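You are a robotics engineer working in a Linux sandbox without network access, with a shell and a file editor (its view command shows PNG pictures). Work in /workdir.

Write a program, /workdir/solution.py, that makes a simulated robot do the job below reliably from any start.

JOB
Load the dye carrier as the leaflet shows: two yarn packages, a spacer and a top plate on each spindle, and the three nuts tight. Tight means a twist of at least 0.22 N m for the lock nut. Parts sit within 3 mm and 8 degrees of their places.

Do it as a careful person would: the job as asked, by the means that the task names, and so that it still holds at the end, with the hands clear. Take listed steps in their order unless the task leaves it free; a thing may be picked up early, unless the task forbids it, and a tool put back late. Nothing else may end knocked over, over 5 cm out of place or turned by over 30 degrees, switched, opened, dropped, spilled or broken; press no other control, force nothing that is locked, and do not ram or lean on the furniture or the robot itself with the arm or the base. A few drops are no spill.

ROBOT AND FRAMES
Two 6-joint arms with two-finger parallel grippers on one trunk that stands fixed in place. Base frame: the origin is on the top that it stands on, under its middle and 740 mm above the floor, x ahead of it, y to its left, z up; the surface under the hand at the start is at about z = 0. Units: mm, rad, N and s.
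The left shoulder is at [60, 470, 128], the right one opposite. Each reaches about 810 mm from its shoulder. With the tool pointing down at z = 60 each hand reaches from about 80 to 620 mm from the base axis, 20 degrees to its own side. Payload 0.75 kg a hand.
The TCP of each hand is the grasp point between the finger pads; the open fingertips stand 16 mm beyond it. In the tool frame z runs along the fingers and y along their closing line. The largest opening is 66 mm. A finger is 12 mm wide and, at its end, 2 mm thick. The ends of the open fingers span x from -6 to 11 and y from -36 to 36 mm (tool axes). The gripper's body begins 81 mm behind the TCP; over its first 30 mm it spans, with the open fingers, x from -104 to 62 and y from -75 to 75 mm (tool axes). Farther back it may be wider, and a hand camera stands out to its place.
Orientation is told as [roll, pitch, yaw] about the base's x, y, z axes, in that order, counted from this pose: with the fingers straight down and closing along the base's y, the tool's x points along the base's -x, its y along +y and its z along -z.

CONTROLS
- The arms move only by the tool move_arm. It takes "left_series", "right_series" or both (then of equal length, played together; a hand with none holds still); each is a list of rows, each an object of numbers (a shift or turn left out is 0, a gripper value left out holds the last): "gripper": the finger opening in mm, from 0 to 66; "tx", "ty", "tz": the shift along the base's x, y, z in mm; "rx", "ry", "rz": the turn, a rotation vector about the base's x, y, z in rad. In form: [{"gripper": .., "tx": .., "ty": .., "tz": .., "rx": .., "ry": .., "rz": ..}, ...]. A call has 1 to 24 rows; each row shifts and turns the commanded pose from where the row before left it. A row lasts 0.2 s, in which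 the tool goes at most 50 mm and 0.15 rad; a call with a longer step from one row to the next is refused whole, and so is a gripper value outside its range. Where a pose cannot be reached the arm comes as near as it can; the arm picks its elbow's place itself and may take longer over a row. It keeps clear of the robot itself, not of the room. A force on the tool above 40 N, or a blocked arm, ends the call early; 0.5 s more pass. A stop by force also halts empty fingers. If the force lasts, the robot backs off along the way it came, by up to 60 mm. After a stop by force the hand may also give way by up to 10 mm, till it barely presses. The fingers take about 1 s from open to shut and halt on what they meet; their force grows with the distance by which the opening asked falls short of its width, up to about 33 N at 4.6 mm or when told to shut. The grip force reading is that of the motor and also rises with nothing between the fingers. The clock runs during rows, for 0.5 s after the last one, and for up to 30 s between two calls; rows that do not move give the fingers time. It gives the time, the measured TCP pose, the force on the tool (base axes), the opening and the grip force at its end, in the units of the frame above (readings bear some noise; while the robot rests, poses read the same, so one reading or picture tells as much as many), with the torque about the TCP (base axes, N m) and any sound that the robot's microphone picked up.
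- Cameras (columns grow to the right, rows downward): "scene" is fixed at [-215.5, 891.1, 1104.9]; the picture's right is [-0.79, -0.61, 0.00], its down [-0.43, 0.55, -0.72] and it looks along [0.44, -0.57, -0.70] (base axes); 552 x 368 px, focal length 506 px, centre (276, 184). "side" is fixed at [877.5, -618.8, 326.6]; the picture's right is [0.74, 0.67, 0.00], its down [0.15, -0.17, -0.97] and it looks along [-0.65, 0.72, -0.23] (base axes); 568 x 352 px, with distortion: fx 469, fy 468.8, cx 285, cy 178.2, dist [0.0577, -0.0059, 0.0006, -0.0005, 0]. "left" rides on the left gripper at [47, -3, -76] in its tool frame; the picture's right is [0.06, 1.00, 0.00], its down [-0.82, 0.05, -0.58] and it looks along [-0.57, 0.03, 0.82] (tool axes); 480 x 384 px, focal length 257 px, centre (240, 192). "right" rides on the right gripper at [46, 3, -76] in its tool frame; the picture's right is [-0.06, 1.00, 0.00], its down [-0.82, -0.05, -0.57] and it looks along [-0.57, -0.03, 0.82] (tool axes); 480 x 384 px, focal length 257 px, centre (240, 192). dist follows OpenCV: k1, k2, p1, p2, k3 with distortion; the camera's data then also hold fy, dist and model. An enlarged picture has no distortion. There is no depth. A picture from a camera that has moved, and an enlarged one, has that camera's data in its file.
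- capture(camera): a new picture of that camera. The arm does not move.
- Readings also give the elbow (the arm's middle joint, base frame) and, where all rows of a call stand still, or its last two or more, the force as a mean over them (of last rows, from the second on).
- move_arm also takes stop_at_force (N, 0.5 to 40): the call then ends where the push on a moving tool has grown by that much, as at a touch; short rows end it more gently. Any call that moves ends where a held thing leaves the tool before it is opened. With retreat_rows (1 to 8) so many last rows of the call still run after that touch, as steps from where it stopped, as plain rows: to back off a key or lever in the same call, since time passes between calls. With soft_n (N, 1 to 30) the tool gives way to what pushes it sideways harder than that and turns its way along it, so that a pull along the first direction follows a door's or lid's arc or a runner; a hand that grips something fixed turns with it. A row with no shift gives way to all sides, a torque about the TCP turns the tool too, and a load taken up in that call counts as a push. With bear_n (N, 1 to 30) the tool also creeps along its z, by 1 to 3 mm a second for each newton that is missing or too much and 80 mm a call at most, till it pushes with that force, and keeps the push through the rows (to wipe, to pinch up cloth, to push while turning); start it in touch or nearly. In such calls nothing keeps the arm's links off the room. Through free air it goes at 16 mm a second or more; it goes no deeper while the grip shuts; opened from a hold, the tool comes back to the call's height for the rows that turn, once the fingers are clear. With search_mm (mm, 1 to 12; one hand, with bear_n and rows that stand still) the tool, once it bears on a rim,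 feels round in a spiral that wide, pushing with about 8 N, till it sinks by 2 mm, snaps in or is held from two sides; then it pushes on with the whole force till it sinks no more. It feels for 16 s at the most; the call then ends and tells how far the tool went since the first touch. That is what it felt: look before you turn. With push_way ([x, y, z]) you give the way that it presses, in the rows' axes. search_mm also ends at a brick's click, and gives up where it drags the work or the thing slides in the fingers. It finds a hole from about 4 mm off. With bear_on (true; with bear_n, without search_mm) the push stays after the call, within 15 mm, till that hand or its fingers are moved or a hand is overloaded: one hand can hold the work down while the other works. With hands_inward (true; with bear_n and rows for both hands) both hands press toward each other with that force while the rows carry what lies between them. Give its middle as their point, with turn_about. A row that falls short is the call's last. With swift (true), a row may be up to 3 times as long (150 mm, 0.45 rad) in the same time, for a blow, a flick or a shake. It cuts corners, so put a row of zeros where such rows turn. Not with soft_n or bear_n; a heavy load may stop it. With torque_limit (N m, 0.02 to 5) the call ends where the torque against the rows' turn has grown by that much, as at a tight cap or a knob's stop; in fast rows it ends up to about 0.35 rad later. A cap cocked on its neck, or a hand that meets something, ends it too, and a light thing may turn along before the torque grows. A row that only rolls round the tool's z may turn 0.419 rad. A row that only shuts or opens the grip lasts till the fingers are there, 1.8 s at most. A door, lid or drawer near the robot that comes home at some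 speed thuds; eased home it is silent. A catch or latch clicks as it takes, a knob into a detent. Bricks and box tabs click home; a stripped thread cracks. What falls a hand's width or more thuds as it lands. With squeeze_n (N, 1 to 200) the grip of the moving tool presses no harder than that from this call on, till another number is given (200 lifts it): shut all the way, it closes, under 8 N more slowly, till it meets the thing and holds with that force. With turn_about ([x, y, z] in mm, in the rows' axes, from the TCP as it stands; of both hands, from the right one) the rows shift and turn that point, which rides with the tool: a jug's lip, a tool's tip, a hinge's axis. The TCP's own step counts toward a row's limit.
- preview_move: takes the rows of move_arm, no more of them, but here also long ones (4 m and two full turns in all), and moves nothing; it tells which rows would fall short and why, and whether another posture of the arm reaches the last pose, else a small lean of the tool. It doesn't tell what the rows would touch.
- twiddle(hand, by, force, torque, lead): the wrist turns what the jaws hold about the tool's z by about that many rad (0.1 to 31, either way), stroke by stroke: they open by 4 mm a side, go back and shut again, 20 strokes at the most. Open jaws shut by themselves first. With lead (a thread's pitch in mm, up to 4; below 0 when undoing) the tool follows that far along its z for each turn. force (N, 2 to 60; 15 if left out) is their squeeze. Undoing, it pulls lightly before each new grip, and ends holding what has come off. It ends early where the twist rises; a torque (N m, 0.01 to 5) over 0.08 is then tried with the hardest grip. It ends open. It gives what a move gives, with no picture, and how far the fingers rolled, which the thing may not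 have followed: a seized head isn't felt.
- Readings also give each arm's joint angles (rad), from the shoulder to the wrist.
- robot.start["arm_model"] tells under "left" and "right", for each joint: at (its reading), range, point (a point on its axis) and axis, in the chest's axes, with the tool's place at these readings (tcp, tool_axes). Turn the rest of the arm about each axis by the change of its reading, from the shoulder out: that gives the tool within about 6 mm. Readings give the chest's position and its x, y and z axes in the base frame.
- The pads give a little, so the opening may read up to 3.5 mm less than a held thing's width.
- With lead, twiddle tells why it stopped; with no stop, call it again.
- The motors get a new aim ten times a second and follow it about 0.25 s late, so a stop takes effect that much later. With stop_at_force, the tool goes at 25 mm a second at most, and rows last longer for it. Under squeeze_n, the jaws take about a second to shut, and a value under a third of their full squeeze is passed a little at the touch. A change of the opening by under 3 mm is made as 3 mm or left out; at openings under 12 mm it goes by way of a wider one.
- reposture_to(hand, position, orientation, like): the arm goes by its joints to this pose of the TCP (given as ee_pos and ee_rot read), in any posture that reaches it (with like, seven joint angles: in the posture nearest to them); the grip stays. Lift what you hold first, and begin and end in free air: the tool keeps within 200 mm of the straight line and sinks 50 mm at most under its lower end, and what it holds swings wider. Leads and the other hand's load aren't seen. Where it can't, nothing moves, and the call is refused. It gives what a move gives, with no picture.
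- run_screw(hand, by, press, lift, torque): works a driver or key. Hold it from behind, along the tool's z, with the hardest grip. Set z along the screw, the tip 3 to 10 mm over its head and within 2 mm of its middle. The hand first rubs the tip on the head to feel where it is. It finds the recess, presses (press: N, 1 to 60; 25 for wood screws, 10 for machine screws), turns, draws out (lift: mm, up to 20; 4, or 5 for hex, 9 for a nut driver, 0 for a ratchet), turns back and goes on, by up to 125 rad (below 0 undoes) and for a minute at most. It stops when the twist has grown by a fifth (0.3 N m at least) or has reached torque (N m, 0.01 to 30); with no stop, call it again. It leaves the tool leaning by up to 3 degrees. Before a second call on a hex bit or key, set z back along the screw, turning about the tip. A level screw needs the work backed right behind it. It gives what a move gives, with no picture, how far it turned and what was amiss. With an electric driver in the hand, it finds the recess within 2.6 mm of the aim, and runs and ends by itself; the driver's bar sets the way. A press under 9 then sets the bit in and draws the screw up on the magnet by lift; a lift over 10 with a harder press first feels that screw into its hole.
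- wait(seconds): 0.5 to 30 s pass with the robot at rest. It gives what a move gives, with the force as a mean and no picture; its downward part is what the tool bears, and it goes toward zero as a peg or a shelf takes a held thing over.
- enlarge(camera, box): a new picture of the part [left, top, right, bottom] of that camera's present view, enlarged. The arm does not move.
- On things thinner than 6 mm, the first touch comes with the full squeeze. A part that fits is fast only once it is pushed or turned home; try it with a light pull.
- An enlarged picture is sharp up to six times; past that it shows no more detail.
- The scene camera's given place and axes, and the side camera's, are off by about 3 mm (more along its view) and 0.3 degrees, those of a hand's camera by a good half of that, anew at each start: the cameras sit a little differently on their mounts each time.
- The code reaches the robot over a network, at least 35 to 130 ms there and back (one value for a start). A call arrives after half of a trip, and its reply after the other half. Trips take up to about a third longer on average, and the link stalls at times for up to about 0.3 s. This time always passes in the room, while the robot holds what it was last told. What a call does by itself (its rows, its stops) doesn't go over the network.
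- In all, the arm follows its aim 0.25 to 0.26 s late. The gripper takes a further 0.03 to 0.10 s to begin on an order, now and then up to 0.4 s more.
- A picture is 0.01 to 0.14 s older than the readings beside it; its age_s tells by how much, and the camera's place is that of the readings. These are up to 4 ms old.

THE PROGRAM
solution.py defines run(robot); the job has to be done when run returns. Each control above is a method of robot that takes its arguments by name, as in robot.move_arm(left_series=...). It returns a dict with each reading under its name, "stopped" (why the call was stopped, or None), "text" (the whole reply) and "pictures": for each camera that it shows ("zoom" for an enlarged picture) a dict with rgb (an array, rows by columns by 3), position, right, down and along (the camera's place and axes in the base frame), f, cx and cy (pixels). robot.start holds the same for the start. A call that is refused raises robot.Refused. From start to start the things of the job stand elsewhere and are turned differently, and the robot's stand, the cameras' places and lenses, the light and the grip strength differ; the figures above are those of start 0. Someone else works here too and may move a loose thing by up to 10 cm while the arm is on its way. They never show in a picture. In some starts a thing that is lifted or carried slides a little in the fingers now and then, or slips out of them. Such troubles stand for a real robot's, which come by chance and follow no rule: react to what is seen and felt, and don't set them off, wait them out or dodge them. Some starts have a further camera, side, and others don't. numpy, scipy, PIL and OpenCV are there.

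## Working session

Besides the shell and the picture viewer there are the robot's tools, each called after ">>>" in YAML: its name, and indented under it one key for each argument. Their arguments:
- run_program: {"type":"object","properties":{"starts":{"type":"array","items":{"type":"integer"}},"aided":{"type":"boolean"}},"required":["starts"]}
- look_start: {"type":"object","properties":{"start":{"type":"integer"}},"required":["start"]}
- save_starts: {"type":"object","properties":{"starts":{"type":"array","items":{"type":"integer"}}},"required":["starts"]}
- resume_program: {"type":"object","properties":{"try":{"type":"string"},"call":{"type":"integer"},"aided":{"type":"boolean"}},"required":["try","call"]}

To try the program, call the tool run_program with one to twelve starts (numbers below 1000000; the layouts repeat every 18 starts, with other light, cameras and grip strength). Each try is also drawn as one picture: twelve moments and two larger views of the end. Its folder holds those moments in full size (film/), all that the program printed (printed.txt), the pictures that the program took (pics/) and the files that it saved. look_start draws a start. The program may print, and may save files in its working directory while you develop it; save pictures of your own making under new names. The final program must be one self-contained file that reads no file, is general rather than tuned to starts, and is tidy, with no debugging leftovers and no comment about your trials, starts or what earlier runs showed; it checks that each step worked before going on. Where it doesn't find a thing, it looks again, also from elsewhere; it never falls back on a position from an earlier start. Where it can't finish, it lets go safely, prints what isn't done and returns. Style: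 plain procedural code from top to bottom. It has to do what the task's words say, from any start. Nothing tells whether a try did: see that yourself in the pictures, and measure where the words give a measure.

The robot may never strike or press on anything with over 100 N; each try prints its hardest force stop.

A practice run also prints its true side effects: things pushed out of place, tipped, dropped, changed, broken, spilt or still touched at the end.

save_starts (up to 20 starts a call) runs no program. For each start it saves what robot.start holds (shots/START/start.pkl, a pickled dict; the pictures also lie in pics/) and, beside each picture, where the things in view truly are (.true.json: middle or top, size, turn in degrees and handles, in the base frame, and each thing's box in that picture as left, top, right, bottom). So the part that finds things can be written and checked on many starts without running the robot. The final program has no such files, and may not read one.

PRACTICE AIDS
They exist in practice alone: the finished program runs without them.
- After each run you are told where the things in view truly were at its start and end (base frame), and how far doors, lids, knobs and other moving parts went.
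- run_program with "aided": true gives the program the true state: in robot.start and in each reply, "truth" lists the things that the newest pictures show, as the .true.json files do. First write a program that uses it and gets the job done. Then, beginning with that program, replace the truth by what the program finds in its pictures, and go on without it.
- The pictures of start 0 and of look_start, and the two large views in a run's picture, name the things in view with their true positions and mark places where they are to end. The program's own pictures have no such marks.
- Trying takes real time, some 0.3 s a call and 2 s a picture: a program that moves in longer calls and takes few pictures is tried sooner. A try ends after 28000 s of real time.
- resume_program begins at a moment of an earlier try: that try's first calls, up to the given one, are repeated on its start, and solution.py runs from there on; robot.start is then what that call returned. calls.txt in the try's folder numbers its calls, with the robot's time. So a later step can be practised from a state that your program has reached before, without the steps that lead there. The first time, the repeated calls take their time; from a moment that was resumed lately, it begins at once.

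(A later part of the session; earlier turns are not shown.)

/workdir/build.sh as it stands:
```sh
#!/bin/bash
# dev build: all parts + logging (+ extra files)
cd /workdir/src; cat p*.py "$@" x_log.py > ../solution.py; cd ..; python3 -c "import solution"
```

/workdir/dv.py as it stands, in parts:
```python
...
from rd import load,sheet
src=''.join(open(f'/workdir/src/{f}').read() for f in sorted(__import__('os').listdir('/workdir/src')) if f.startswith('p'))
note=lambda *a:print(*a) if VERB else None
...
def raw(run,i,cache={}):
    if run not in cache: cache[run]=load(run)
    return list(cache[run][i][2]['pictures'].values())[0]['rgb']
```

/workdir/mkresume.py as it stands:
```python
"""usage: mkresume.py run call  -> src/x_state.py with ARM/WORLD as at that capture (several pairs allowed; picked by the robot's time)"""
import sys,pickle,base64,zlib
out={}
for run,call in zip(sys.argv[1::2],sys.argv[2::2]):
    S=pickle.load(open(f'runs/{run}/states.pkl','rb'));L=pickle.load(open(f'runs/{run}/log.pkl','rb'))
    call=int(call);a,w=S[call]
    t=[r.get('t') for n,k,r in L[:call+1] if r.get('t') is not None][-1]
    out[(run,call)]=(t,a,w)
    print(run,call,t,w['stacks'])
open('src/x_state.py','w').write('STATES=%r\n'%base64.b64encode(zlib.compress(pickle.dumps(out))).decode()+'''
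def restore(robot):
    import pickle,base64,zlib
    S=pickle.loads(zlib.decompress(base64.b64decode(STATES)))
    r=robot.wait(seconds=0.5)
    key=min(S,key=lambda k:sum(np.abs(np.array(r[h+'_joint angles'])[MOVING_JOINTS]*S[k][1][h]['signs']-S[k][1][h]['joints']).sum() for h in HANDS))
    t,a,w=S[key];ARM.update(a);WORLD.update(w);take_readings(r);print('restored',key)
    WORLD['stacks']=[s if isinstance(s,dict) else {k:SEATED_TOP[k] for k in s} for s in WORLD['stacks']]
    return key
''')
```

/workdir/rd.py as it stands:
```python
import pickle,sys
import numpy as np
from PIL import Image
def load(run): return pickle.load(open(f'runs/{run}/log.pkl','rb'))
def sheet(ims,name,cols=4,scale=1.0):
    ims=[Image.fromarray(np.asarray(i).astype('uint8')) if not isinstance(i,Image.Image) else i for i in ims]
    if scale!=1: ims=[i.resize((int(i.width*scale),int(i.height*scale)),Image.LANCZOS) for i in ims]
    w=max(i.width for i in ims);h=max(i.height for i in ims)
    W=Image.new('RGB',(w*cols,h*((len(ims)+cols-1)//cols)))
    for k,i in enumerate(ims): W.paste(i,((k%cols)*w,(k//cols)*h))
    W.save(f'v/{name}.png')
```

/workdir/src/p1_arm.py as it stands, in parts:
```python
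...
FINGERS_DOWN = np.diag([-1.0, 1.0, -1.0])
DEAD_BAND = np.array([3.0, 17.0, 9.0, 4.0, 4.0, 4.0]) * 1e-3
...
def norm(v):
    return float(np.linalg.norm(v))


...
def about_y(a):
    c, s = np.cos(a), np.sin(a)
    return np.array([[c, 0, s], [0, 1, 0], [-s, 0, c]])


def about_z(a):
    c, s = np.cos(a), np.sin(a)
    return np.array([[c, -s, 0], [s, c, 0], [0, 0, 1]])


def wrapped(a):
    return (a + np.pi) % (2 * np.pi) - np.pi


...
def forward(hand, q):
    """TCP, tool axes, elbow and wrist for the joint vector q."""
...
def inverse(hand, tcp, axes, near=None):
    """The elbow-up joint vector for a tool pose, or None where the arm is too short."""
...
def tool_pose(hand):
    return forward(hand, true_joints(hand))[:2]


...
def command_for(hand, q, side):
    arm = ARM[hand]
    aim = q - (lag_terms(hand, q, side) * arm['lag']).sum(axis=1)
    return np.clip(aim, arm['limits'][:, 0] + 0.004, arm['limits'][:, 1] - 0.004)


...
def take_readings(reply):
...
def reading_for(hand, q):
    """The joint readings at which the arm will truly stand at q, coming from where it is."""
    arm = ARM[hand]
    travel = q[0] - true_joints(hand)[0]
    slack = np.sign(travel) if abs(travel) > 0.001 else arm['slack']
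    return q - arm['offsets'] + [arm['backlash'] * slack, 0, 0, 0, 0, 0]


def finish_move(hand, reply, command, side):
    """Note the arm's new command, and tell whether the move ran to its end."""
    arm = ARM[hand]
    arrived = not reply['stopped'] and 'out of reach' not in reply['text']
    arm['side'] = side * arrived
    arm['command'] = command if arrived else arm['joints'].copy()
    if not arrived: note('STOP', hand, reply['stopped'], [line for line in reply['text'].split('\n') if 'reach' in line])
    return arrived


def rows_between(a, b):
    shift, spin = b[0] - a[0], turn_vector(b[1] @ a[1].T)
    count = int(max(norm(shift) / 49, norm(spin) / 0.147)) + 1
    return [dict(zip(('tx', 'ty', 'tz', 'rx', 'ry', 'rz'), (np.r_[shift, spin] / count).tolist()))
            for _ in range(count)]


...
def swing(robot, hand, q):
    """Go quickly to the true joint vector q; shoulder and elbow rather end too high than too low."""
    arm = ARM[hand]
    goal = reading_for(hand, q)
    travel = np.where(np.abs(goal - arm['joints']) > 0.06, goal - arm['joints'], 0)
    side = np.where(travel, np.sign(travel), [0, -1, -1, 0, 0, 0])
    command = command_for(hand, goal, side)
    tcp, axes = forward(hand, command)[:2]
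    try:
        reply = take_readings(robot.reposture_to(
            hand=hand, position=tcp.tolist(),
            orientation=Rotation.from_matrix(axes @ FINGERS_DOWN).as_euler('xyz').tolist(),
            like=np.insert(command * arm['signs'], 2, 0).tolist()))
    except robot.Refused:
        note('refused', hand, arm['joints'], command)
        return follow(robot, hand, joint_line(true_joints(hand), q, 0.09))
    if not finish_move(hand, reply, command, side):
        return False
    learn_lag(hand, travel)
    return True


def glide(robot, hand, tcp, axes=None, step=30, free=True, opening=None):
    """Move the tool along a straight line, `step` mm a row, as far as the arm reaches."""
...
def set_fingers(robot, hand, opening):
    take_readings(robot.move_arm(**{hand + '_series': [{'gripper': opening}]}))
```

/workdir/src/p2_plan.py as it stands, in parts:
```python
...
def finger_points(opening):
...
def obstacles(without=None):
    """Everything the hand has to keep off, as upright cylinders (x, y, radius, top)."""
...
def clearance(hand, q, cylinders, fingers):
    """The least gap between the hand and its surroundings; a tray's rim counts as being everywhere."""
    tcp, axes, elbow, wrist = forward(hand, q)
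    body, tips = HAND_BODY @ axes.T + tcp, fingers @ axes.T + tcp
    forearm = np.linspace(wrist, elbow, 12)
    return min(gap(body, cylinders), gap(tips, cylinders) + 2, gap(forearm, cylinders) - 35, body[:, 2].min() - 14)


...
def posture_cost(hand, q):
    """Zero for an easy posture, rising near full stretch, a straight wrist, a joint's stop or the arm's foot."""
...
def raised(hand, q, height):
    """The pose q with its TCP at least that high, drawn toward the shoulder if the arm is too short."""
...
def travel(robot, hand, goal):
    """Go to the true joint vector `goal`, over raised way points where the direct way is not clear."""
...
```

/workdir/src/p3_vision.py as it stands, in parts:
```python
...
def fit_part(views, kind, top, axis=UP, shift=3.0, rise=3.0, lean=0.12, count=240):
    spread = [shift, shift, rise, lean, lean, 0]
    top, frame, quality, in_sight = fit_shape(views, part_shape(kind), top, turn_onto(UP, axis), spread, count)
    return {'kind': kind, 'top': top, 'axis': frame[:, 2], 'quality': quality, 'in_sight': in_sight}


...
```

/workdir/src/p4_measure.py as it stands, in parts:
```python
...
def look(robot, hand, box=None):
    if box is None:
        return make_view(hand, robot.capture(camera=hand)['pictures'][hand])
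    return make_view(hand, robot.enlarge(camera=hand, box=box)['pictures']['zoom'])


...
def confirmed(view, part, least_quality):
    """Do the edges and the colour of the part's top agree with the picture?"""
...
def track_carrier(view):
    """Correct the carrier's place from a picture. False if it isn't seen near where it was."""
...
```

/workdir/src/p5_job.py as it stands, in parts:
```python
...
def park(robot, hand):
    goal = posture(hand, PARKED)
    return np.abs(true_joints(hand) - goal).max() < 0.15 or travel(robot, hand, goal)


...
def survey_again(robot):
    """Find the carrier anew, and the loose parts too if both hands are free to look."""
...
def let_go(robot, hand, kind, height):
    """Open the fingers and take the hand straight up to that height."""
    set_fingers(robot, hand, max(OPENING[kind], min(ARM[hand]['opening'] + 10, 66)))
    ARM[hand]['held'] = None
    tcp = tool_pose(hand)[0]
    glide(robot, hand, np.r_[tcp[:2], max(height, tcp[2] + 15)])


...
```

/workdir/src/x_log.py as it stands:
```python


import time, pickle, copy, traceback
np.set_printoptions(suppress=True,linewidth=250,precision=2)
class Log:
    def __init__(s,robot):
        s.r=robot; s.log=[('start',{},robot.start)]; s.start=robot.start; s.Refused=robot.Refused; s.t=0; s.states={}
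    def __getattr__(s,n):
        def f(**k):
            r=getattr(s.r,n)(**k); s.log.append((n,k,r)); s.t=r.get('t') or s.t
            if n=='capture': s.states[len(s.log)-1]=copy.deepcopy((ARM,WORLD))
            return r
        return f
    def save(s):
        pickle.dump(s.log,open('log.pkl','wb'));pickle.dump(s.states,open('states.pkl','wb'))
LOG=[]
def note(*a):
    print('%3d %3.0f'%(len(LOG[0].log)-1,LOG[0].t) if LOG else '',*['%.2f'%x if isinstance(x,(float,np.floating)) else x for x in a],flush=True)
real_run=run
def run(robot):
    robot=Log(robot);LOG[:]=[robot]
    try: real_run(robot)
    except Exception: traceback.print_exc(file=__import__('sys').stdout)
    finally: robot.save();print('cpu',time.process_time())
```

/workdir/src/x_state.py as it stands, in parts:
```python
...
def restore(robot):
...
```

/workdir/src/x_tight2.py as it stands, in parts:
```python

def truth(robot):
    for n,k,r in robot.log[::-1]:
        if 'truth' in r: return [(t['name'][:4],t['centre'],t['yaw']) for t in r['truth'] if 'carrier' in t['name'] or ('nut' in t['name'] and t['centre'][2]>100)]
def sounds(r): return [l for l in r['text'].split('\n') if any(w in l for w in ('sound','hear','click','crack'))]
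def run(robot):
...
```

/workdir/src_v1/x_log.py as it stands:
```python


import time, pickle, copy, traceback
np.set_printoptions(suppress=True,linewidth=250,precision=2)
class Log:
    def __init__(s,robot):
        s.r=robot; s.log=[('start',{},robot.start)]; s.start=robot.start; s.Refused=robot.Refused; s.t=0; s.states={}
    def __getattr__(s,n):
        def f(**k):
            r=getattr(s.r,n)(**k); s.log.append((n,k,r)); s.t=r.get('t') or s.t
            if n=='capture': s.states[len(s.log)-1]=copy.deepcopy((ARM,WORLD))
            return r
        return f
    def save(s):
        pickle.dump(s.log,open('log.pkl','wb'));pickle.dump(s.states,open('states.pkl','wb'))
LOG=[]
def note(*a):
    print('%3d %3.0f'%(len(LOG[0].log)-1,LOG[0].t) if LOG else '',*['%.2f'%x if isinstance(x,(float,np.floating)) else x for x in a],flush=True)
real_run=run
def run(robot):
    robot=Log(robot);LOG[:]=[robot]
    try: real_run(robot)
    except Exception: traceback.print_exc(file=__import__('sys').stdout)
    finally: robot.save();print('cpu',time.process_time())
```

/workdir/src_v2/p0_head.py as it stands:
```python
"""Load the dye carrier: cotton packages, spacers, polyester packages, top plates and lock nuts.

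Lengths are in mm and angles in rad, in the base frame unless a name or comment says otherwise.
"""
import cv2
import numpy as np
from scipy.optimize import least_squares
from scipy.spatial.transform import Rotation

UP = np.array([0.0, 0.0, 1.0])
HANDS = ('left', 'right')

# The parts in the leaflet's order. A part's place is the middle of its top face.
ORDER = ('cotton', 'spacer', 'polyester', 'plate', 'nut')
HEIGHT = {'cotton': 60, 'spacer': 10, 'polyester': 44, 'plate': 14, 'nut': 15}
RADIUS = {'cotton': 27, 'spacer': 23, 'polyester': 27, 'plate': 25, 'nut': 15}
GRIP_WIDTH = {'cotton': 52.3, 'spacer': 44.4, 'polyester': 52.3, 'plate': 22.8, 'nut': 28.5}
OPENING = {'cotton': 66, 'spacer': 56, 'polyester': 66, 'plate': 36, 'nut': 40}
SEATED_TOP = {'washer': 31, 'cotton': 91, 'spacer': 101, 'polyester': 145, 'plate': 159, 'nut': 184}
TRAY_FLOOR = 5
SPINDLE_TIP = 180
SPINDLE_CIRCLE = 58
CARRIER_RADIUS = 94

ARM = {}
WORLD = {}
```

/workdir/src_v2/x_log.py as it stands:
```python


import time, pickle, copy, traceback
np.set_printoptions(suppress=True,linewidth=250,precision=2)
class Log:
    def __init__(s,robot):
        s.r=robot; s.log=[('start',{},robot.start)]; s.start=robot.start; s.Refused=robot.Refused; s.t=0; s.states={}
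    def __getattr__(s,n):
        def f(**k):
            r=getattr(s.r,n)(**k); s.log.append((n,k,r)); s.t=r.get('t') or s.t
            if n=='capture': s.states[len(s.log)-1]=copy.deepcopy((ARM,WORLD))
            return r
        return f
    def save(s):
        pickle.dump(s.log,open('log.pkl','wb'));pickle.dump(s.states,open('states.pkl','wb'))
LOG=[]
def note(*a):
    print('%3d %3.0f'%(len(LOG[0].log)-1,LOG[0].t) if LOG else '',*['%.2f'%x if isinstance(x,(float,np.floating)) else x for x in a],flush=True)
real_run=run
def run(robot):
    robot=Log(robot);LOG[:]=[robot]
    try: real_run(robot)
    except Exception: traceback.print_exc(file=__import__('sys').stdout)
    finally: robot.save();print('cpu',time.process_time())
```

```bash
cd /workdir; cat > src/p6_nuts.py <<'E'


# ---------------------------------------------------------------- tightening the nuts

NUT_HOME = 174.5
ROLL_RANGE = 2.9
AIMED_TWIST = 0.38


def turning_pose(hand, index, tilt, heading, roll=None):
    """The joint vector that has the nut's knurl between the pads, or None. Spindles far out need a tilt.

    Without `roll` the fingers close along a level line.
    """
    axes = about_z(heading) @ about_y(np.pi - tilt)
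    knurl = np.r_[WORLD['spindles'][index], WORLD['stacks'][index]['nut'] - 5]
    q = inverse(hand, knurl - 6 * axes[:, 2], axes)
    return None if q is None else np.r_[q[:5], wrapped(2 * q[5]) / 2 if roll is None else roll]


def plan_turning(index):
    """The most upright way to hold a nut while the wrist rolls right round: (cost, hand, tilt, heading)."""
    cylinders, fingers = obstacles(), finger_points(OPENING['nut'])
    cylinders = cylinders[np.hypot(*(cylinders[:, :2] - WORLD['spindles'][index]).T) > 1]
    best = (np.inf, None, None, None)
    for tilt in np.radians(np.arange(0, 37, 2)):
        for hand in HANDS:
            for heading in np.radians(np.arange(0, 360 if tilt else 1, 10)):
                q = turning_pose(hand, index, tilt, heading)
                cost = 100 * tilt + 0.5 * posture_cost(hand, q)
                if cost < best[0] and all(clearance(hand, np.r_[q[:5], roll], cylinders, fingers) > 10
                                          for roll in np.linspace(-3, 3, 13)):
                    best = (cost, hand, tilt, heading)
    return best


def measure_nut(view, index):
    """Find the carrier and how high the nut stands on its spindle. False if either isn't seen."""
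    if not track_carrier(view):
        return False
    stack = WORLD['stacks'][index]
    top = np.r_[WORLD['spindles'][index], stack['nut']]
    fit = max((fit_part([view], 'nut', top, UP, 0.4, rise, 0.003) for rise in (1.5, 5)), key=lambda fit: fit['quality'])
    if not confirmed(view, fit, 0.3):
        return False
    stack['nut'] = fit['top'][2]
    return True


def reach_nut(robot, hand, index, tilt, heading):
    """Bring the open fingers down round the nut, with the wrist rolled back."""
    if not travel(robot, hand, raised(hand, turning_pose(hand, index, tilt, heading, -ROLL_RANGE), 245)):
        return False
    set_fingers(robot, hand, 66)
    for back, step in ((24, 30), (0, 9)):
        seen = measure_nut(look(robot, hand), index)
        q = turning_pose(hand, index, tilt, heading, -ROLL_RANGE)
        if not seen or q is None:
            return False
        tcp, axes = forward(hand, q)[:2]
        glide(robot, hand, tcp - back * axes[:, 2], axes, step)
    ARM[hand]['trim'] = np.zeros(6)
    return True


def roll_wrist(robot, hand, q, opening, **options):
    """Set the fingers, ease the command toward the joint vector q and roll the tool to q's last angle.

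    Rolling shakes the joints out of their friction, so the command makes up for the sag alone.
    """
    arm = ARM[hand]
    goal = reading_for(hand, q)
    neutral = command_for(hand, goal, np.zeros(6))
    arm['trim'] = np.clip(arm['trim'] + 0.3 * (goal - arm['joints']), -DEAD_BAND, DEAD_BAND)
    command = np.r_[(neutral + arm['trim'])[:5], arm['command'][5]]
    rows = [{'gripper': opening}] + rows_between(forward(hand, arm['command']), forward(hand, command))
    count = int(abs(neutral[5] - command[5]) / 0.41) + 1
    spin = forward(hand, command)[1][:, 2] * (neutral[5] - command[5]) / count
    rows += [dict(zip(('rx', 'ry', 'rz'), spin.tolist()))] * count
    reply = take_readings(robot.move_arm(**{hand + '_series': rows}, **options))
    note('  roll', (arm['joints'] - goal) * 1e3, tool_pose(hand)[0] - forward(hand, q)[0], twist(hand), arm['force'], arm['opening'], reply[hand + '_grip_force'])
    return finish_move(robot, hand, reply, np.r_[command[:5], neutral[5]], np.zeros(6))


def twist(hand):
    """The torque that the hand puts on the nut: the mean of the reading about z and of the wrist roll's own."""
    torque, along = ARM[hand]['torque'], tool_pose(hand)[1][:, 2]
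    return (torque[2] + torque @ along / along[2]) / 2


def pull_tight(robot, hand, q):
    """With the hardest grip, turn the nut about its own axis in small steps. True if it bears the twist."""
    arm = ARM[hand]
    roll_wrist(robot, hand, q, OPENING['nut'])
    set_fingers(robot, hand, 0)
    twists = []
    while len(twists) < 10 and max(twists, default=0) < AIMED_TWIST and abs(arm['opening'] - GRIP_WIDTH['nut']) < 2:
        tcp, axes = forward(hand, arm['command'])[:2]
        command = inverse(hand, tcp, about_z(-0.03) @ axes, arm['command'])
        if command is None:
            break
        reply = take_readings(robot.move_arm(**{hand + '_series': [{'rz': -0.03}]}))
        if not finish_move(robot, hand, reply, command, np.zeros(6)):
            break
        twists.append(twist(hand))
        note('  twist', twists[-1], arm['torque'], arm['force'], arm['opening'], tool_pose(hand)[0])
    return max(twists, default=0) >= AIMED_TWIST or sum(value > 0.3 for value in twists) > 2


def screw_down(robot, hand, index, tilt, heading):
    """Run the nut down stroke by stroke and pull it tight. False if the hand has to come at it anew."""
    stack = WORLD['stacks'][index]
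    for _ in range(14):
        q = turning_pose(hand, index, tilt, heading, ROLL_RANGE)
        if q is None or norm((tool_pose(hand)[0] - forward(hand, q)[0]) * (1, 1, 0.55)) > 5:
            return False
        nearly_home = stack['nut'] < NUT_HOME + 2.3
        ran_free = roll_wrist(robot, hand, q, 0, squeeze_n=22 if nearly_home else 10,
                              torque_limit=0.12 + 0.2 * float(np.sin(tilt)) if nearly_home else 0.3)
        if nearly_home and not ran_free and pull_tight(robot, hand, turning_pose(hand, index, tilt, heading)):
            return True
        roll_wrist(robot, hand, np.r_[q[:5], -ROLL_RANGE], OPENING['nut'])
        if not measure_nut(look(robot, hand), index):
            return False
        note(truth(robot))
    return False


def tighten(robot, index):
    for _ in range(4):
        cost, hand, tilt, heading = plan_turning(index)
        note('TIGHTEN', index, cost, hand, tilt and np.degrees(tilt))
        if hand and park(robot, HANDS[hand == 'left']) and reach_nut(robot, hand, index, tilt, heading):
            tight = screw_down(robot, hand, index, tilt, heading)
            let_go(robot, hand, 'nut', SPINDLE_TIP + 40)
            if measure_nut(look(robot, hand), index):
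                note(truth(robot))
                if tight and WORLD['stacks'][index]['nut'] < NUT_HOME + 1.5:
                    return True
                continue
        survey_again(robot)
    return False
E
python3 - <<'E'
def sub(f,a,b):
    s=open('/workdir/src/'+f).read(); assert a in s,(f,a); open('/workdir/src/'+f,'w').write(s.replace(a,b))
s=open('/workdir/src/p1_arm.py').read()
a=s.index('def finish_move');b=s.index('def rows_between')
s=s[:a]+'''def command_joints(robot, hand, command):
    tcp, axes = forward(hand, command)[:2]
    return take_readings(robot.reposture_to(
        hand=hand, position=tcp.tolist(),
        orientation=Rotation.from_matrix(axes @ FINGERS_DOWN).as_euler('xyz').tolist(),
        like=np.insert(command * ARM[hand]['signs'], 2, 0).tolist()))


def finish_move(robot, hand, reply, command, side):
    """Note the arm's new command and tell whether the move ran to its end.

    A move that is cut short leaves the command unknown, so the arm is then told to stay where it is.
    """
    arm = ARM[hand]
    arrived = not reply['stopped'] and 'out of reach' not in reply['text']
    arm['side'] = side * arrived
    arm['command'] = command if arrived else command_for(hand, arm['joints'], arm['side'])
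    if not arrived:
        note('STOP', hand, reply['stopped'], [line for line in reply['text'].split('\\n') if 'reach' in line])
        try:
            command_joints(robot, hand, arm['command'])
        except robot.Refused:
            note('refused to stay')
            arm['command'] = arm['joints'].copy()
    return arrived


'''+s[b:]
a=s.index("    tcp, axes = forward(hand, command)[:2]\n    try:");b=s.index("    except robot.Refused:\n        note('refused', hand")
s=s[:a]+"    try:\n        reply = command_joints(robot, hand, command)\n"+s[b:]
s=s.replace("finish_move(hand, reply","finish_move(robot, hand, reply")
s=s.replace("[{'gripper': opening}]}))","[{'gripper': opening}]}, squeeze_n=200))")
open('/workdir/src/p1_arm.py','w').write(s)
sub('p0_head.py',"'nut': 40}","'nut': 42}")
sub('x_log.py',"real_run=run","""def truth(robot):
    for n,k,r in robot.log[::-1]:
        if 'truth' in r: return [(t['name'][:4],t['centre'],t['yaw']) for t in r['truth'] if 'carrier' in t['name'] or ('nut' in t['name'] and t['centre'][2]>100)]
real_run=run""")
E
cat > src/x_tight.py <<'E'

def run(robot):
    restore(robot)
    index=[bool(s) for s in WORLD['stacks']].index(True)
    WORLD['stacks'][index]['nut']=184
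    print(tighten(robot,index))
    print('.\n'*40)
E
python3 mkresume.py 016_start30 329 016_start33 155 016_start18 159 016_start23 322 >/dev/null;./build.sh x_state.py x_tight.py
```

```text
(no output)
```

>>> resume_program:
  try: "016_start33"
  call: 155
  aided: true

```text
start 33: the program ran to its end; ended at 416 s after 119 calls; force stops 0; side effects: none; picture: runs/019_start33/film.png
truly, at the start (base frame, mm): dye carrier middle [422.0, -15.0, 90.0], turned -92.0 degrees; cotton package middle [445.0, 333.0, 35.0], turned -90.0 degrees; spacer middle [407.0, -186.0, 10.0], turned -89.0 degrees; polyester package middle [213.0, 390.0, 22.0], turned -136.0 degrees; top plate middle [489.0, -184.0, 12.0], turned -89.0 degrees; cotton package middle [283.0, 245.0, 35.0], turned -37.0 degrees; spacer middle [408.0, -266.0, 10.0], turned -89.0 degrees; polyester package middle [445.0, 250.0, 27.0], turned -90.0 degrees; top plate middle [490.0, -264.0, 12.0], turned -89.0 degrees; cotton package middle [445.0, 167.0, 35.0], turned -90.0 degrees; spacer middle [410.0, -346.0, 10.0], turned -89.0 degrees; polyester package middle [369.0, 169.0, 27.0], turned -176.0 degrees; top plate middle [492.0, -344.0, 12.0], turned -89.0 degrees; lock nut middle [294.0, -191.0, 13.0], turned -27.0 degrees; lock nut middle [242.0, -282.0, 8.0], turned 2.0 degrees; lock nut middle [174.0, -306.0, 8.0], turned 96.0 degrees
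truly, at the end (base frame, mm): dye carrier middle [490.0, -21.0, 90.0], turned -82.0 degrees; cotton package middle [547.0, -14.0, 62.0], turned -50.0 degrees; spacer middle [548.0, -13.0, 97.0], turned -103.0 degrees; polyester package middle [213.0, 390.0, 22.0], turned -136.0 degrees; top plate middle [548.0, -13.0, 153.0], turned -100.0 degrees; cotton package middle [282.0, 245.0, 35.0], turned -37.0 degrees; spacer middle [409.0, -266.0, 10.0], turned -89.0 degrees; polyester package middle [548.0, -13.0, 124.0], turned -77.0 degrees; top plate middle [491.0, -264.0, 12.0], turned -89.0 degrees; cotton package middle [444.0, 168.0, 35.0], turned -90.0 degrees; spacer middle [410.0, -346.0, 10.0], turned -89.0 degrees; polyester package middle [368.0, 169.0, 27.0], turned -176.0 degrees; top plate middle [492.0, -344.0, 12.0], turned -89.0 degrees; lock nut middle [295.0, -191.0, 13.0], turned -27.0 degrees; lock nut middle [547.0, -13.0, 175.0], turned 98.0 degrees; lock nut middle [174.0, -306.0, 8.0], turned 96.0 degrees
.77 183.37] [-0. -0.  1.] 0.47 1.00
 67 356 [('dye ', [471.0, -27.0, 90.0], -73.0), ('lock', [527.0, -10.0, 175.0], 179.0)]
 67 356 TIGHTEN 2 64.47 left 34.00
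 67 356 travel left 1 70.83
 70 358   carrier [-0.37 -0.23  0.  ] 0.11 0.47
 70 358   fit nut [534.49   2.71 183.67] [-0.  0.  1.] 0.50 1.00
 72 360   carrier [-0.28  0.39  0.  ] 0.01 0.44
 72 360   fit nut [534.22   3.   183.32] [ 0. -0.  1.] 0.46 1.00
 74 369   roll [   -5.04     2.68   -10.06     2.38    15.97 -3009.95] [-2.95 -1.02  0.57] -0.01 [-5.9  6.2 -3.9] 0.00 19.00
 74 369 STOP left stopped in row 10 (left hand): the held thing left the tool; the commanded pose is now the measured one []
 76 373   roll [-33.19  -7.32   3.94 -18.62 -10.03  16.05] [-17.58 -18.26   4.2 ] -0.07 [  0.7 -12.    7.3] 40.90 0.00
 77 373   carrier [14.8   8.01  0.  ] -13.38 0.30
 77 373   fit nut [551.81  -1.65 183.79] [-0. -0.  1.] 0.19 1.00
 80 376   carrier [ 4.98 -3.13  0.  ] 4.27 0.42
 80 376   fit nut [556.23  -1.27 183.21] [-0.  0.  1.] 0.42 0.99
 80 376 [('dye ', [490.0, -21.0, 90.0], -82.0), ('lock', [547.0, -13.0, 175.0], 98.0)]
 80 376 TIGHTEN 2 inf None None
119 416 again [497.44  -9.35   0.  ] 2.26 0.47
119 416    flat 0.56 0.57 [0.03 0.   1.  ]
119 416   seen cotton 6 [283.54 251.89  65.57] [0.01 0.   1.  ] 0.56
119 416    flat 0.63 0.64 [-0.04  0.01  1.  ]
119 416   seen spacer 5 [ 421.61 -255.1    14.65] [-0.  0.  1.] 0.63
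119 416    flat 0.63 0.64 [ 0.01 -0.12  0.99]
119 416   seen nut 5 [ 306.71 -182.43   20.55] [ 0. -0.  1.] 0.63
119 416    flat 0.56 0.56 [-0.02  0.01  1.  ]
119 416   seen polyester 5 [370.77 178.37  49.2 ] [-0.  0.  1.] 0.56
119 416    flat 0.61 0.61 [0.02 0.   1.  ]
119 416   seen spacer 4 [ 424.43 -335.19   14.43] [0. 0. 1.] 0.61
119 416    flat 0.58 0.58 [0.06 0.03 1.  ]
119 416   seen nut 4 [ 187.78 -299.86   14.75] [0. 0. 1.] 0.58
119 416    flat 0.57 0.57 [-0.01  0.01  1.  ]
119 416   seen cotton 4 [446.93 178.59  64.85] [-0.  0.  1.] 0.57
119 416    flat 0.54 0.55 [ 0.   -0.02  1.  ]
119 416   seen polyester 4 [209.78 394.71  44.38] [-0. -0.  1.] 0.54
119 416    flat 0.60 0.60 [0.04 0.01 1.  ]
119 416   seen plate 3 [ 506.78 -332.11   18.35] [0. 0. 1.] 0.60
119 416    flat 0.61 0.61 [0.03 0.01 1.  ]
119 416   seen plate 2 [ 504.26 -252.65   17.84] [0. 0. 1.] 0.61
119 416    flat 0.47 0.39 [-0.3   0.22  0.93]
119 416   seen plate 1 [209.75 394.33  44.79] [0. 0. 1.] 0.47
False
.
.
.
.
.
.
.
.
.
.
.
.
.
.
.
.
.
.
.
.
.
.
.
.
.
.
.
.
.
.
.
.
.
.
.
.
.
.
.
.

cpu 77.561763279
```

```bash
cd /workdir; grep -v '^\.$' runs/019_start33/printed.txt | grep -v -E 'fit nut|  carrier' | cut -c1-200
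```

```text
restored ('016_start33', 155)
  1 242 TIGHTEN 2 49.27 right 24.00
  9 257   roll [ 14.46  -5.61   5.36   6.32 -22.22 -20.4 ] [-5.54  9.32  3.44] -0.01 [4.6 5.2 2.4] 12.20 0.10
  9 257 STOP right stopped in row 17 (right hand): the held thing left the tool; the commanded pose is now the measured one []
 11 262   roll [ -3.57   6.39 -12.64  -3.68  16.78   2.6 ] [ 1.21 -3.05 -0.72] -0.01 [-4.8 -4.7 -2.2] 41.50 0.10
 54 304 again [475.12 -17.74   0.  ] 2.44 0.49
 54 304    flat 0.63 0.63 [-0.    0.01  1.  ]
 54 304   seen spacer 5 [ 424.11 -335.2    14.82] [0. 0. 1.] 0.63
 54 304    flat 0.55 0.56 [0.03 0.   1.  ]
 54 304   seen cotton 5 [283.46 251.76  65.47] [0.01 0.   1.  ] 0.55
 54 304    flat 0.65 0.65 [0.01 0.01 1.  ]
 54 304   seen spacer 4 [ 421.58 -255.12   14.72] [0. 0. 1.] 0.65
 54 304    flat 0.55 0.55 [ 0.07 -0.05  1.  ]
 54 304   seen nut 4 [ 187.55 -299.69   14.84] [ 0. -0.  1.] 0.55
 54 304    flat 0.57 0.57 [ 0.02 -0.02  1.  ]
 54 304   seen polyester 4 [209.71 394.67  44.68] [ 0. -0.  1.] 0.57
 54 304    flat 0.55 0.55 [-0.01  0.01  1.  ]
 54 304   seen polyester 4 [370.76 178.41  49.29] [-0.  0.  1.] 0.55
 54 304    flat 0.59 0.59 [0.02 0.   1.  ]
 54 304   seen plate 3 [ 504.09 -252.25   17.69] [0. 0. 1.] 0.59
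 54 304    flat 0.57 0.57 [-0.01  0.01  1.  ]
 54 304   seen cotton 3 [446.87 178.74  65.04] [-0.  0.  1.] 0.57
 54 304    flat 0.64 0.66 [0.04 0.01 1.  ]
 54 304   seen plate 2 [ 506.7  -332.43   18.  ] [0. 0. 1.] 0.64
 54 304    flat 0.55 0.56 [0.09 0.05 0.99]
 54 304   seen nut 2 [ 306.69 -182.54   20.65] [0. 0. 1.] 0.55
 54 304    flat 0.38 0.38 [-0.01 -0.07  1.  ]
 54 304   seen plate 1 [ 422.17 -255.01   18.97] [ 0. -0.  1.] 0.38
 54 304 TIGHTEN 2 62.15 left 32.00
 61 349   roll [  30.63   10.35  -27.74   20.71  -14.93 -489.95] [20.82 13.33  6.08] -0.01 [ 3.8 -3.4  1.9] 11.40 0.10
 61 349 STOP left stopped in row 17 (left hand): the held thing left the tool; the commanded pose is now the measured one []
 63 354   roll [-2.22 14.35 -8.74 -2.29  4.07  9.05] [-0.67 -2.02 -6.46] 0.03 [-0.2  0.4 -2.1] 42.10 0.00
 64 354 [('dye ', [471.0, -27.0, 90.0], -73.0), ('lock', [527.0, -10.0, 175.0], 179.0)]
 67 356 [('dye ', [471.0, -27.0, 90.0], -73.0), ('lock', [527.0, -10.0, 175.0], 179.0)]
 67 356 TIGHTEN 2 64.47 left 34.00
 67 356 travel left 1 70.83
 74 369   roll [   -5.04     2.68   -10.06     2.38    15.97 -3009.95] [-2.95 -1.02  0.57] -0.01 [-5.9  6.2 -3.9] 0.00 19.00
 74 369 STOP left stopped in row 10 (left hand): the held thing left the tool; the commanded pose is now the measured one []
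 76 373   roll [-33.19  -7.32   3.94 -18.62 -10.03  16.05] [-17.58 -18.26   4.2 ] -0.07 [  0.7 -12.    7.3] 40.90 0.00
 80 376 [('dye ', [490.0, -21.0, 90.0], -82.0), ('lock', [547.0, -13.0, 175.0], 98.0)]
 80 376 TIGHTEN 2 inf None None
119 416 again [497.44  -9.35   0.  ] 2.26 0.47
119 416    flat 0.56 0.57 [0.03 0.   1.  ]
119 416   seen cotton 6 [283.54 251.89  65.57] [0.01 0.   1.  ] 0.56
119 416    flat 0.63 0.64 [-0.04  0.01  1.  ]
119 416   seen spacer 5 [ 421.61 -255.1    14.65] [-0.  0.  1.] 0.63
119 416    flat 0.63 0.64 [ 0.01 -0.12  0.99]
119 416   seen nut 5 [ 306.71 -182.43   20.55] [ 0. -0.  1.] 0.63
119 416    flat 0.56 0.56 [-0.02  0.01  1.  ]
119 416   seen polyester 5 [370.77 178.37  49.2 ] [-0.  0.  1.] 0.56
119 416    flat 0.61 0.61 [0.02 0.   1.  ]
119 416   seen spacer 4 [ 424.43 -335.19   14.43] [0. 0. 1.] 0.61
119 416    flat 0.58 0.58 [0.06 0.03 1.  ]
119 416   seen nut 4 [ 187.78 -299.86   14.75] [0. 0. 1.] 0.58
119 416    flat 0.57 0.57 [-0.01  0.01  1.  ]
119 416   seen cotton 4 [446.93 178.59  64.85] [-0.  0.  1.] 0.57
119 416    flat 0.54 0.55 [ 0.   -0.02  1.  ]
119 416   seen polyester 4 [209.78 394.71  44.38] [-0. -0.  1.] 0.54
119 416    flat 0.60 0.60 [0.04 0.01 1.  ]
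119 416   seen plate 3 [ 506.78 -332.11   18.35] [0. 0. 1.] 0.60
119 416    flat 0.61 0.61 [0.03 0.01 1.  ]
119 416   seen plate 2 [ 504.26 -252.65   17.84] [0. 0. 1.] 0.61
119 416    flat 0.47 0.39 [-0.3   0.22  0.93]
119 416   seen plate 1 [209.75 394.33  44.79] [0. 0. 1.] 0.47
False

cpu 77.561763279
```

```bash
cd /workdir; ls shots | head -30; sed -n 1,40p reach.py | cut -c1-200
```

```text
0
1
10
11
12
13
14
15
16
17
2
3
4
5
6
7
8
9
import json,glob,numpy as np
def things(s):
    seen={}
    for f in glob.glob(f'shots/{s}/pics/*.true.json'):
        for t in json.load(open(f))['things']: seen[(t['name'],tuple(t['centre']))]=t
    return list(seen.values())
def tilt(d,z,L=600):
    for t in range(0,90):
        a=np.radians(t)
        if np.hypot(d-200*np.sin(a),z+200*np.cos(a)-128)<=L: return t
    return 99
if __name__=='__main__':
  for s in range(18):
    c=[t for t in things(s) if 'carrier' in t['name']][0]
    o=''
    for a in (90,210,330):
        p=np.array(c['centre'][:2])+58*np.array([np.cos(np.radians(a+c['yaw'])),np.sin(np.radians(a+c['yaw']))])
        dl,dr=np.hypot(*(p-(60,470))),np.hypot(*(p-(60,-470)))
        o+=' | (%3d,%4d) L%3d %2d/%2d R%3d %2d/%2d'%(*p,dl,tilt(dl,198),tilt(dl,235),dr,tilt(dr,198),tilt(dr,205))
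    print('%2d'%s,o)
```

View /workdir/runs/019_start33/film.png

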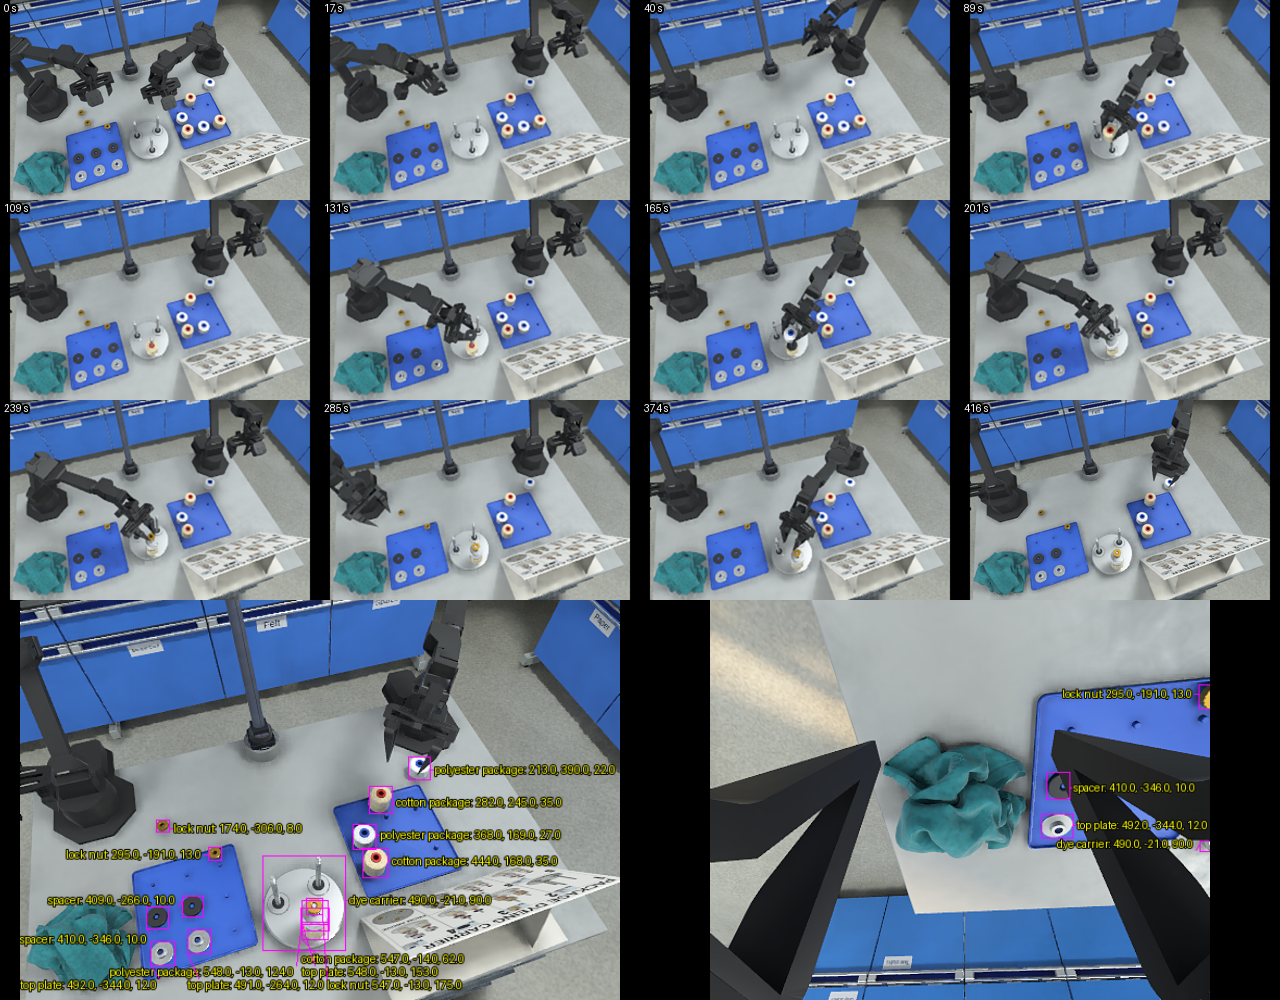

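```bash
cd /workdir; python3 - <<'E'
from dv import *
ims=[raw('006_start6',i) for i in (25,34,43)]
L=load('019_start33')
for i in (6,8,12,64): 
    print(L[i][0]); ims.append(raw('019_start33',i))
L=load('017_start18');ims.append(raw('017_start18',33))
sheet(ims,'nutshape',4,0.8)
E
python3 reach.py
```

```text
move_arm
 0  | (387,  54) L529  0/ 4 R617 23/23 | (294,  91) L444  0/ 0 R608 20/21 | (308,  -7) L538  1/ 7 R524  0/ 0
 1  | (381,  38) L537  1/ 7 R601 18/19 | (302, 100) L441  0/ 0 R620 23/24 | (288,   1) L521  0/ 2 R523  0/ 0
 2  | (359,  80) L491  0/ 0 R627 25/26 | (273, 132) L399  0/ 0 R639 28/29 | (272,  32) L486  0/ 0 R545  3/ 4
 3  | (385,  52) L530  0/ 5 R615 22/23 | (298, 100) L439  0/ 0 R618 23/24 | (299,   0) L527  0/ 4 R527  0/ 0
 4  | (331,  38) L509  0/ 0 R576 12/13 | (277, -46) L560  7/13 R476  0/ 0 | (378, -49) L609 20/25 R527  0/ 0
 5  | (469, -15) L634 27/32 R611 21/22 | (392,  49) L535  1/ 6 R616 22/23 | (374, -49) L607 20/25 R525  0/ 0
 6  | (322, 140) L420  0/ 0 R664 35/36 | (267,  56) L462  0/ 0 R566  9/10 | (367,  51) L519  0/ 2 R605 19/20
 7  | (345,-103) L640 29/33 R464  0/ 0 | (406, -23) L602 19/24 R565  9/10 | (306, -11) L540  2/ 7 R521  0/ 0
 8  | (320,  -9) L545  3/ 9 R529  0/ 0 | (233,  41) L462  0/ 0 R539  2/ 3 | (232, -59) L556  6/12 R445  0/ 0
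 9  | (466,   9) L614 22/26 R628 25/26 | (372,  45) L527  0/ 4 R602 19/19 | (388, -54) L618 23/27 R529  0/ 0
10  | (383,  45) L533  0/ 6 R607 20/21 | (296,  95) L442  0/ 0 R612 21/22 | (296,  -5) L530  0/ 5 R521  0/ 0
11  | (372,  58) L516  0/ 1 R613 21/22 | (285, 108) L426  0/ 0 R620 23/24 | (285,   7) L514  0/ 0 R528  0/ 0
12  | (192,  43) L446  0/ 0 R530  0/ 0 | (150, -47) L525  0/ 3 R432  0/ 0 | (250, -38) L543  3/ 8 R471  0/ 0
13  | (423,  63) L545  3/ 9 R645 30/31 | (335, 110) L453  0/ 0 R642 29/30 | (338,   9) L538  1/ 7 R554  6/ 7
14  | (292,  55) L475  0/ 0 R574 11/12 | (230, -23) L522  0/ 2 R477  0/ 0 | (329, -37) L574 11/16 R509  0/ 0
15  | (479, -17) L643 29/34 R617 22/23 | (394,  36) L547  4/ 9 R606 20/21 | (391, -64) L628 25/30 R523  0/ 0
16  | (303, -12) L540  2/ 7 R518  0/ 0 | (219,  42) L456  0/ 0 R536  1/ 2 | (214, -57) L549  4/10 R440  0/ 0
17  | (402, -13) L592 16/21 R571 10/11 | (316,  38) L501  0/ 0 R569 10/11 | (315, -61) L589 15/20 R481  0/ 0Traceback (most recent call last):
  File "<stdin>", line 5, in <module>
  File "/workdir/dv.py", line 52, in raw
    return list(cache[run][i][2]['pictures'].values())[0]['rgb']
           ~~~~~~~~~~~~~~~~~~~~~~~~~~~~~~~~~~~~~~~~~~~^^^
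IndexError: list index out of range
```

View /workdir/v/nutshape.png

```text
The path /workdir/v/nutshape.png does not exist. Please provide a valid path.
```

```bash
cd /workdir; python3 - <<'E'
from dv import *
ims=[raw('006_start6',i) for i in (25,34)]
L=load('019_start33')
c=[i for i,x in enumerate(L) if x[0]=='capture'];print(c)
for i in c[:3]+[64]: ims.append(raw('019_start33',i))
sheet(ims,'nutshape',3,1)
E
```

```text
[5, 7, 12, 15, 20, 23, 26, 29, 32, 35, 39, 42, 45, 48, 51, 54, 57, 59, 64, 67, 70, 72, 77, 80, 84, 87, 90, 93, 96, 99, 104, 107, 110, 113, 116, 119]
```

View /workdir/v/nutshape.png

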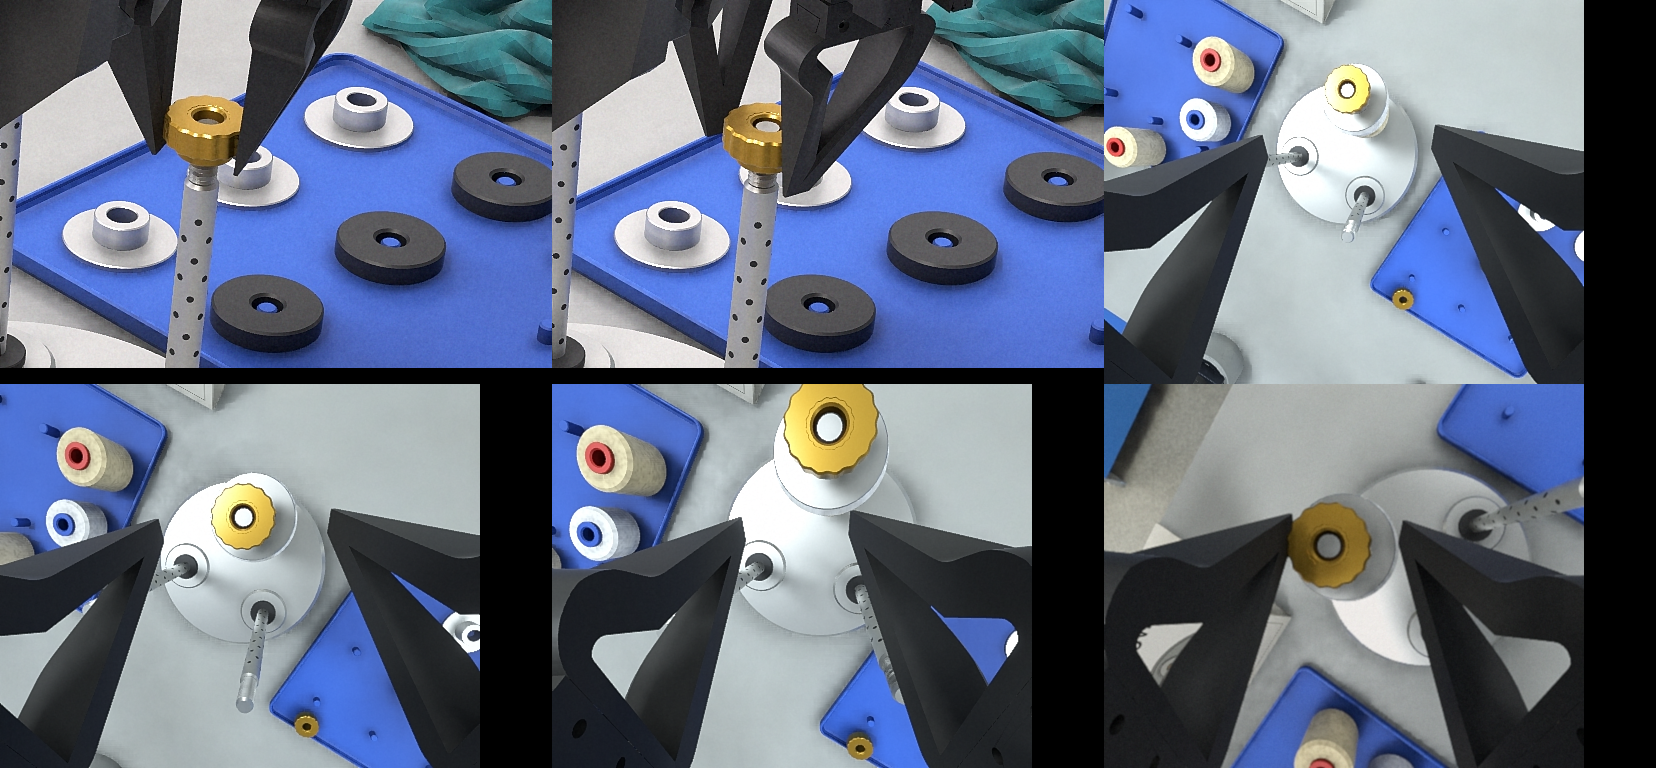

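```bash
cd /workdir; cat > src/x_tight2.py <<'E'

def nut_in_tool(robot,hand,index):
    v=look(robot,hand);top=np.r_[WORLD['spindles'][index],WORLD['stacks'][index]['nut']]
    track_carrier(v);top[:2]=WORLD['spindles'][index]
    f=fit_part([v],'nut',top,UP,2,.5,.003);tcp,axes=tool_pose(hand)
    return (f['top']-5*UP-tcp)@axes,f['quality']
def run(robot):
    global turning_pose
    restore(robot)
    index=[bool(s) for s in WORLD['stacks']].index(True)
    WORLD['stacks'][index]['nut']=184
    for depth,sq in ((6,10),(11,10),(9,4)):
        def turning_pose(hand,index,tilt,heading,roll=None):
            axes = about_z(heading) @ about_y(np.pi - tilt)
            knurl = np.r_[WORLD['spindles'][index], WORLD['stacks'][index]['nut'] - 5]
            q = inverse(hand, knurl - depth * axes[:, 2], axes)
            return None if q is None else np.r_[q[:5], wrapped(2 * q[5]) / 2 if roll is None else roll]
        cost,hand,tilt,heading=plan_turning(index);arm=ARM[hand]
        print('VARIANT',depth,sq,hand,np.degrees(tilt),turning_pose(hand,index,tilt,heading))
        park(robot,HANDS[hand=='left']);reach_nut(robot,hand,index,tilt,heading)
        roll_wrist(robot,hand,turning_pose(hand,index,tilt,heading,-2.0),42)
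        roll_wrist(robot,hand,turning_pose(hand,index,tilt,heading,-2.9),42)
        p0=tool_pose(hand)[0]
        print('open',nut_in_tool(robot,hand,index),truth(robot))
        take_readings(robot.move_arm(**{hand+'_series':[{'gripper':0},{},{}]},squeeze_n=sq))
        for i in range(12):
            o,ql=nut_in_tool(robot,hand,index)
            print('%.2f'%arm['joints'][5],o,'%.2f'%ql,tool_pose(hand)[0]-p0,arm['opening'],'%.2f'%twist(hand),truth(robot))
            if abs(o[0])>6.5 or arm['opening']<27.5: break
            sp=forward(hand,arm['command'])[1][:,2]*.25
            r=take_readings(robot.move_arm(**{hand+'_series':[dict(zip(('rx','ry','rz'),sp.tolist()))]*2}))
            if not finish_move(robot,hand,r,arm['command']+[0,0,0,0,0,.5],np.zeros(6)): break
        let_go(robot,hand,'nut',220)
    print('.\n'*70)
E
./build.sh x_state.py x_tight2.py
```

```text
(no output)
```

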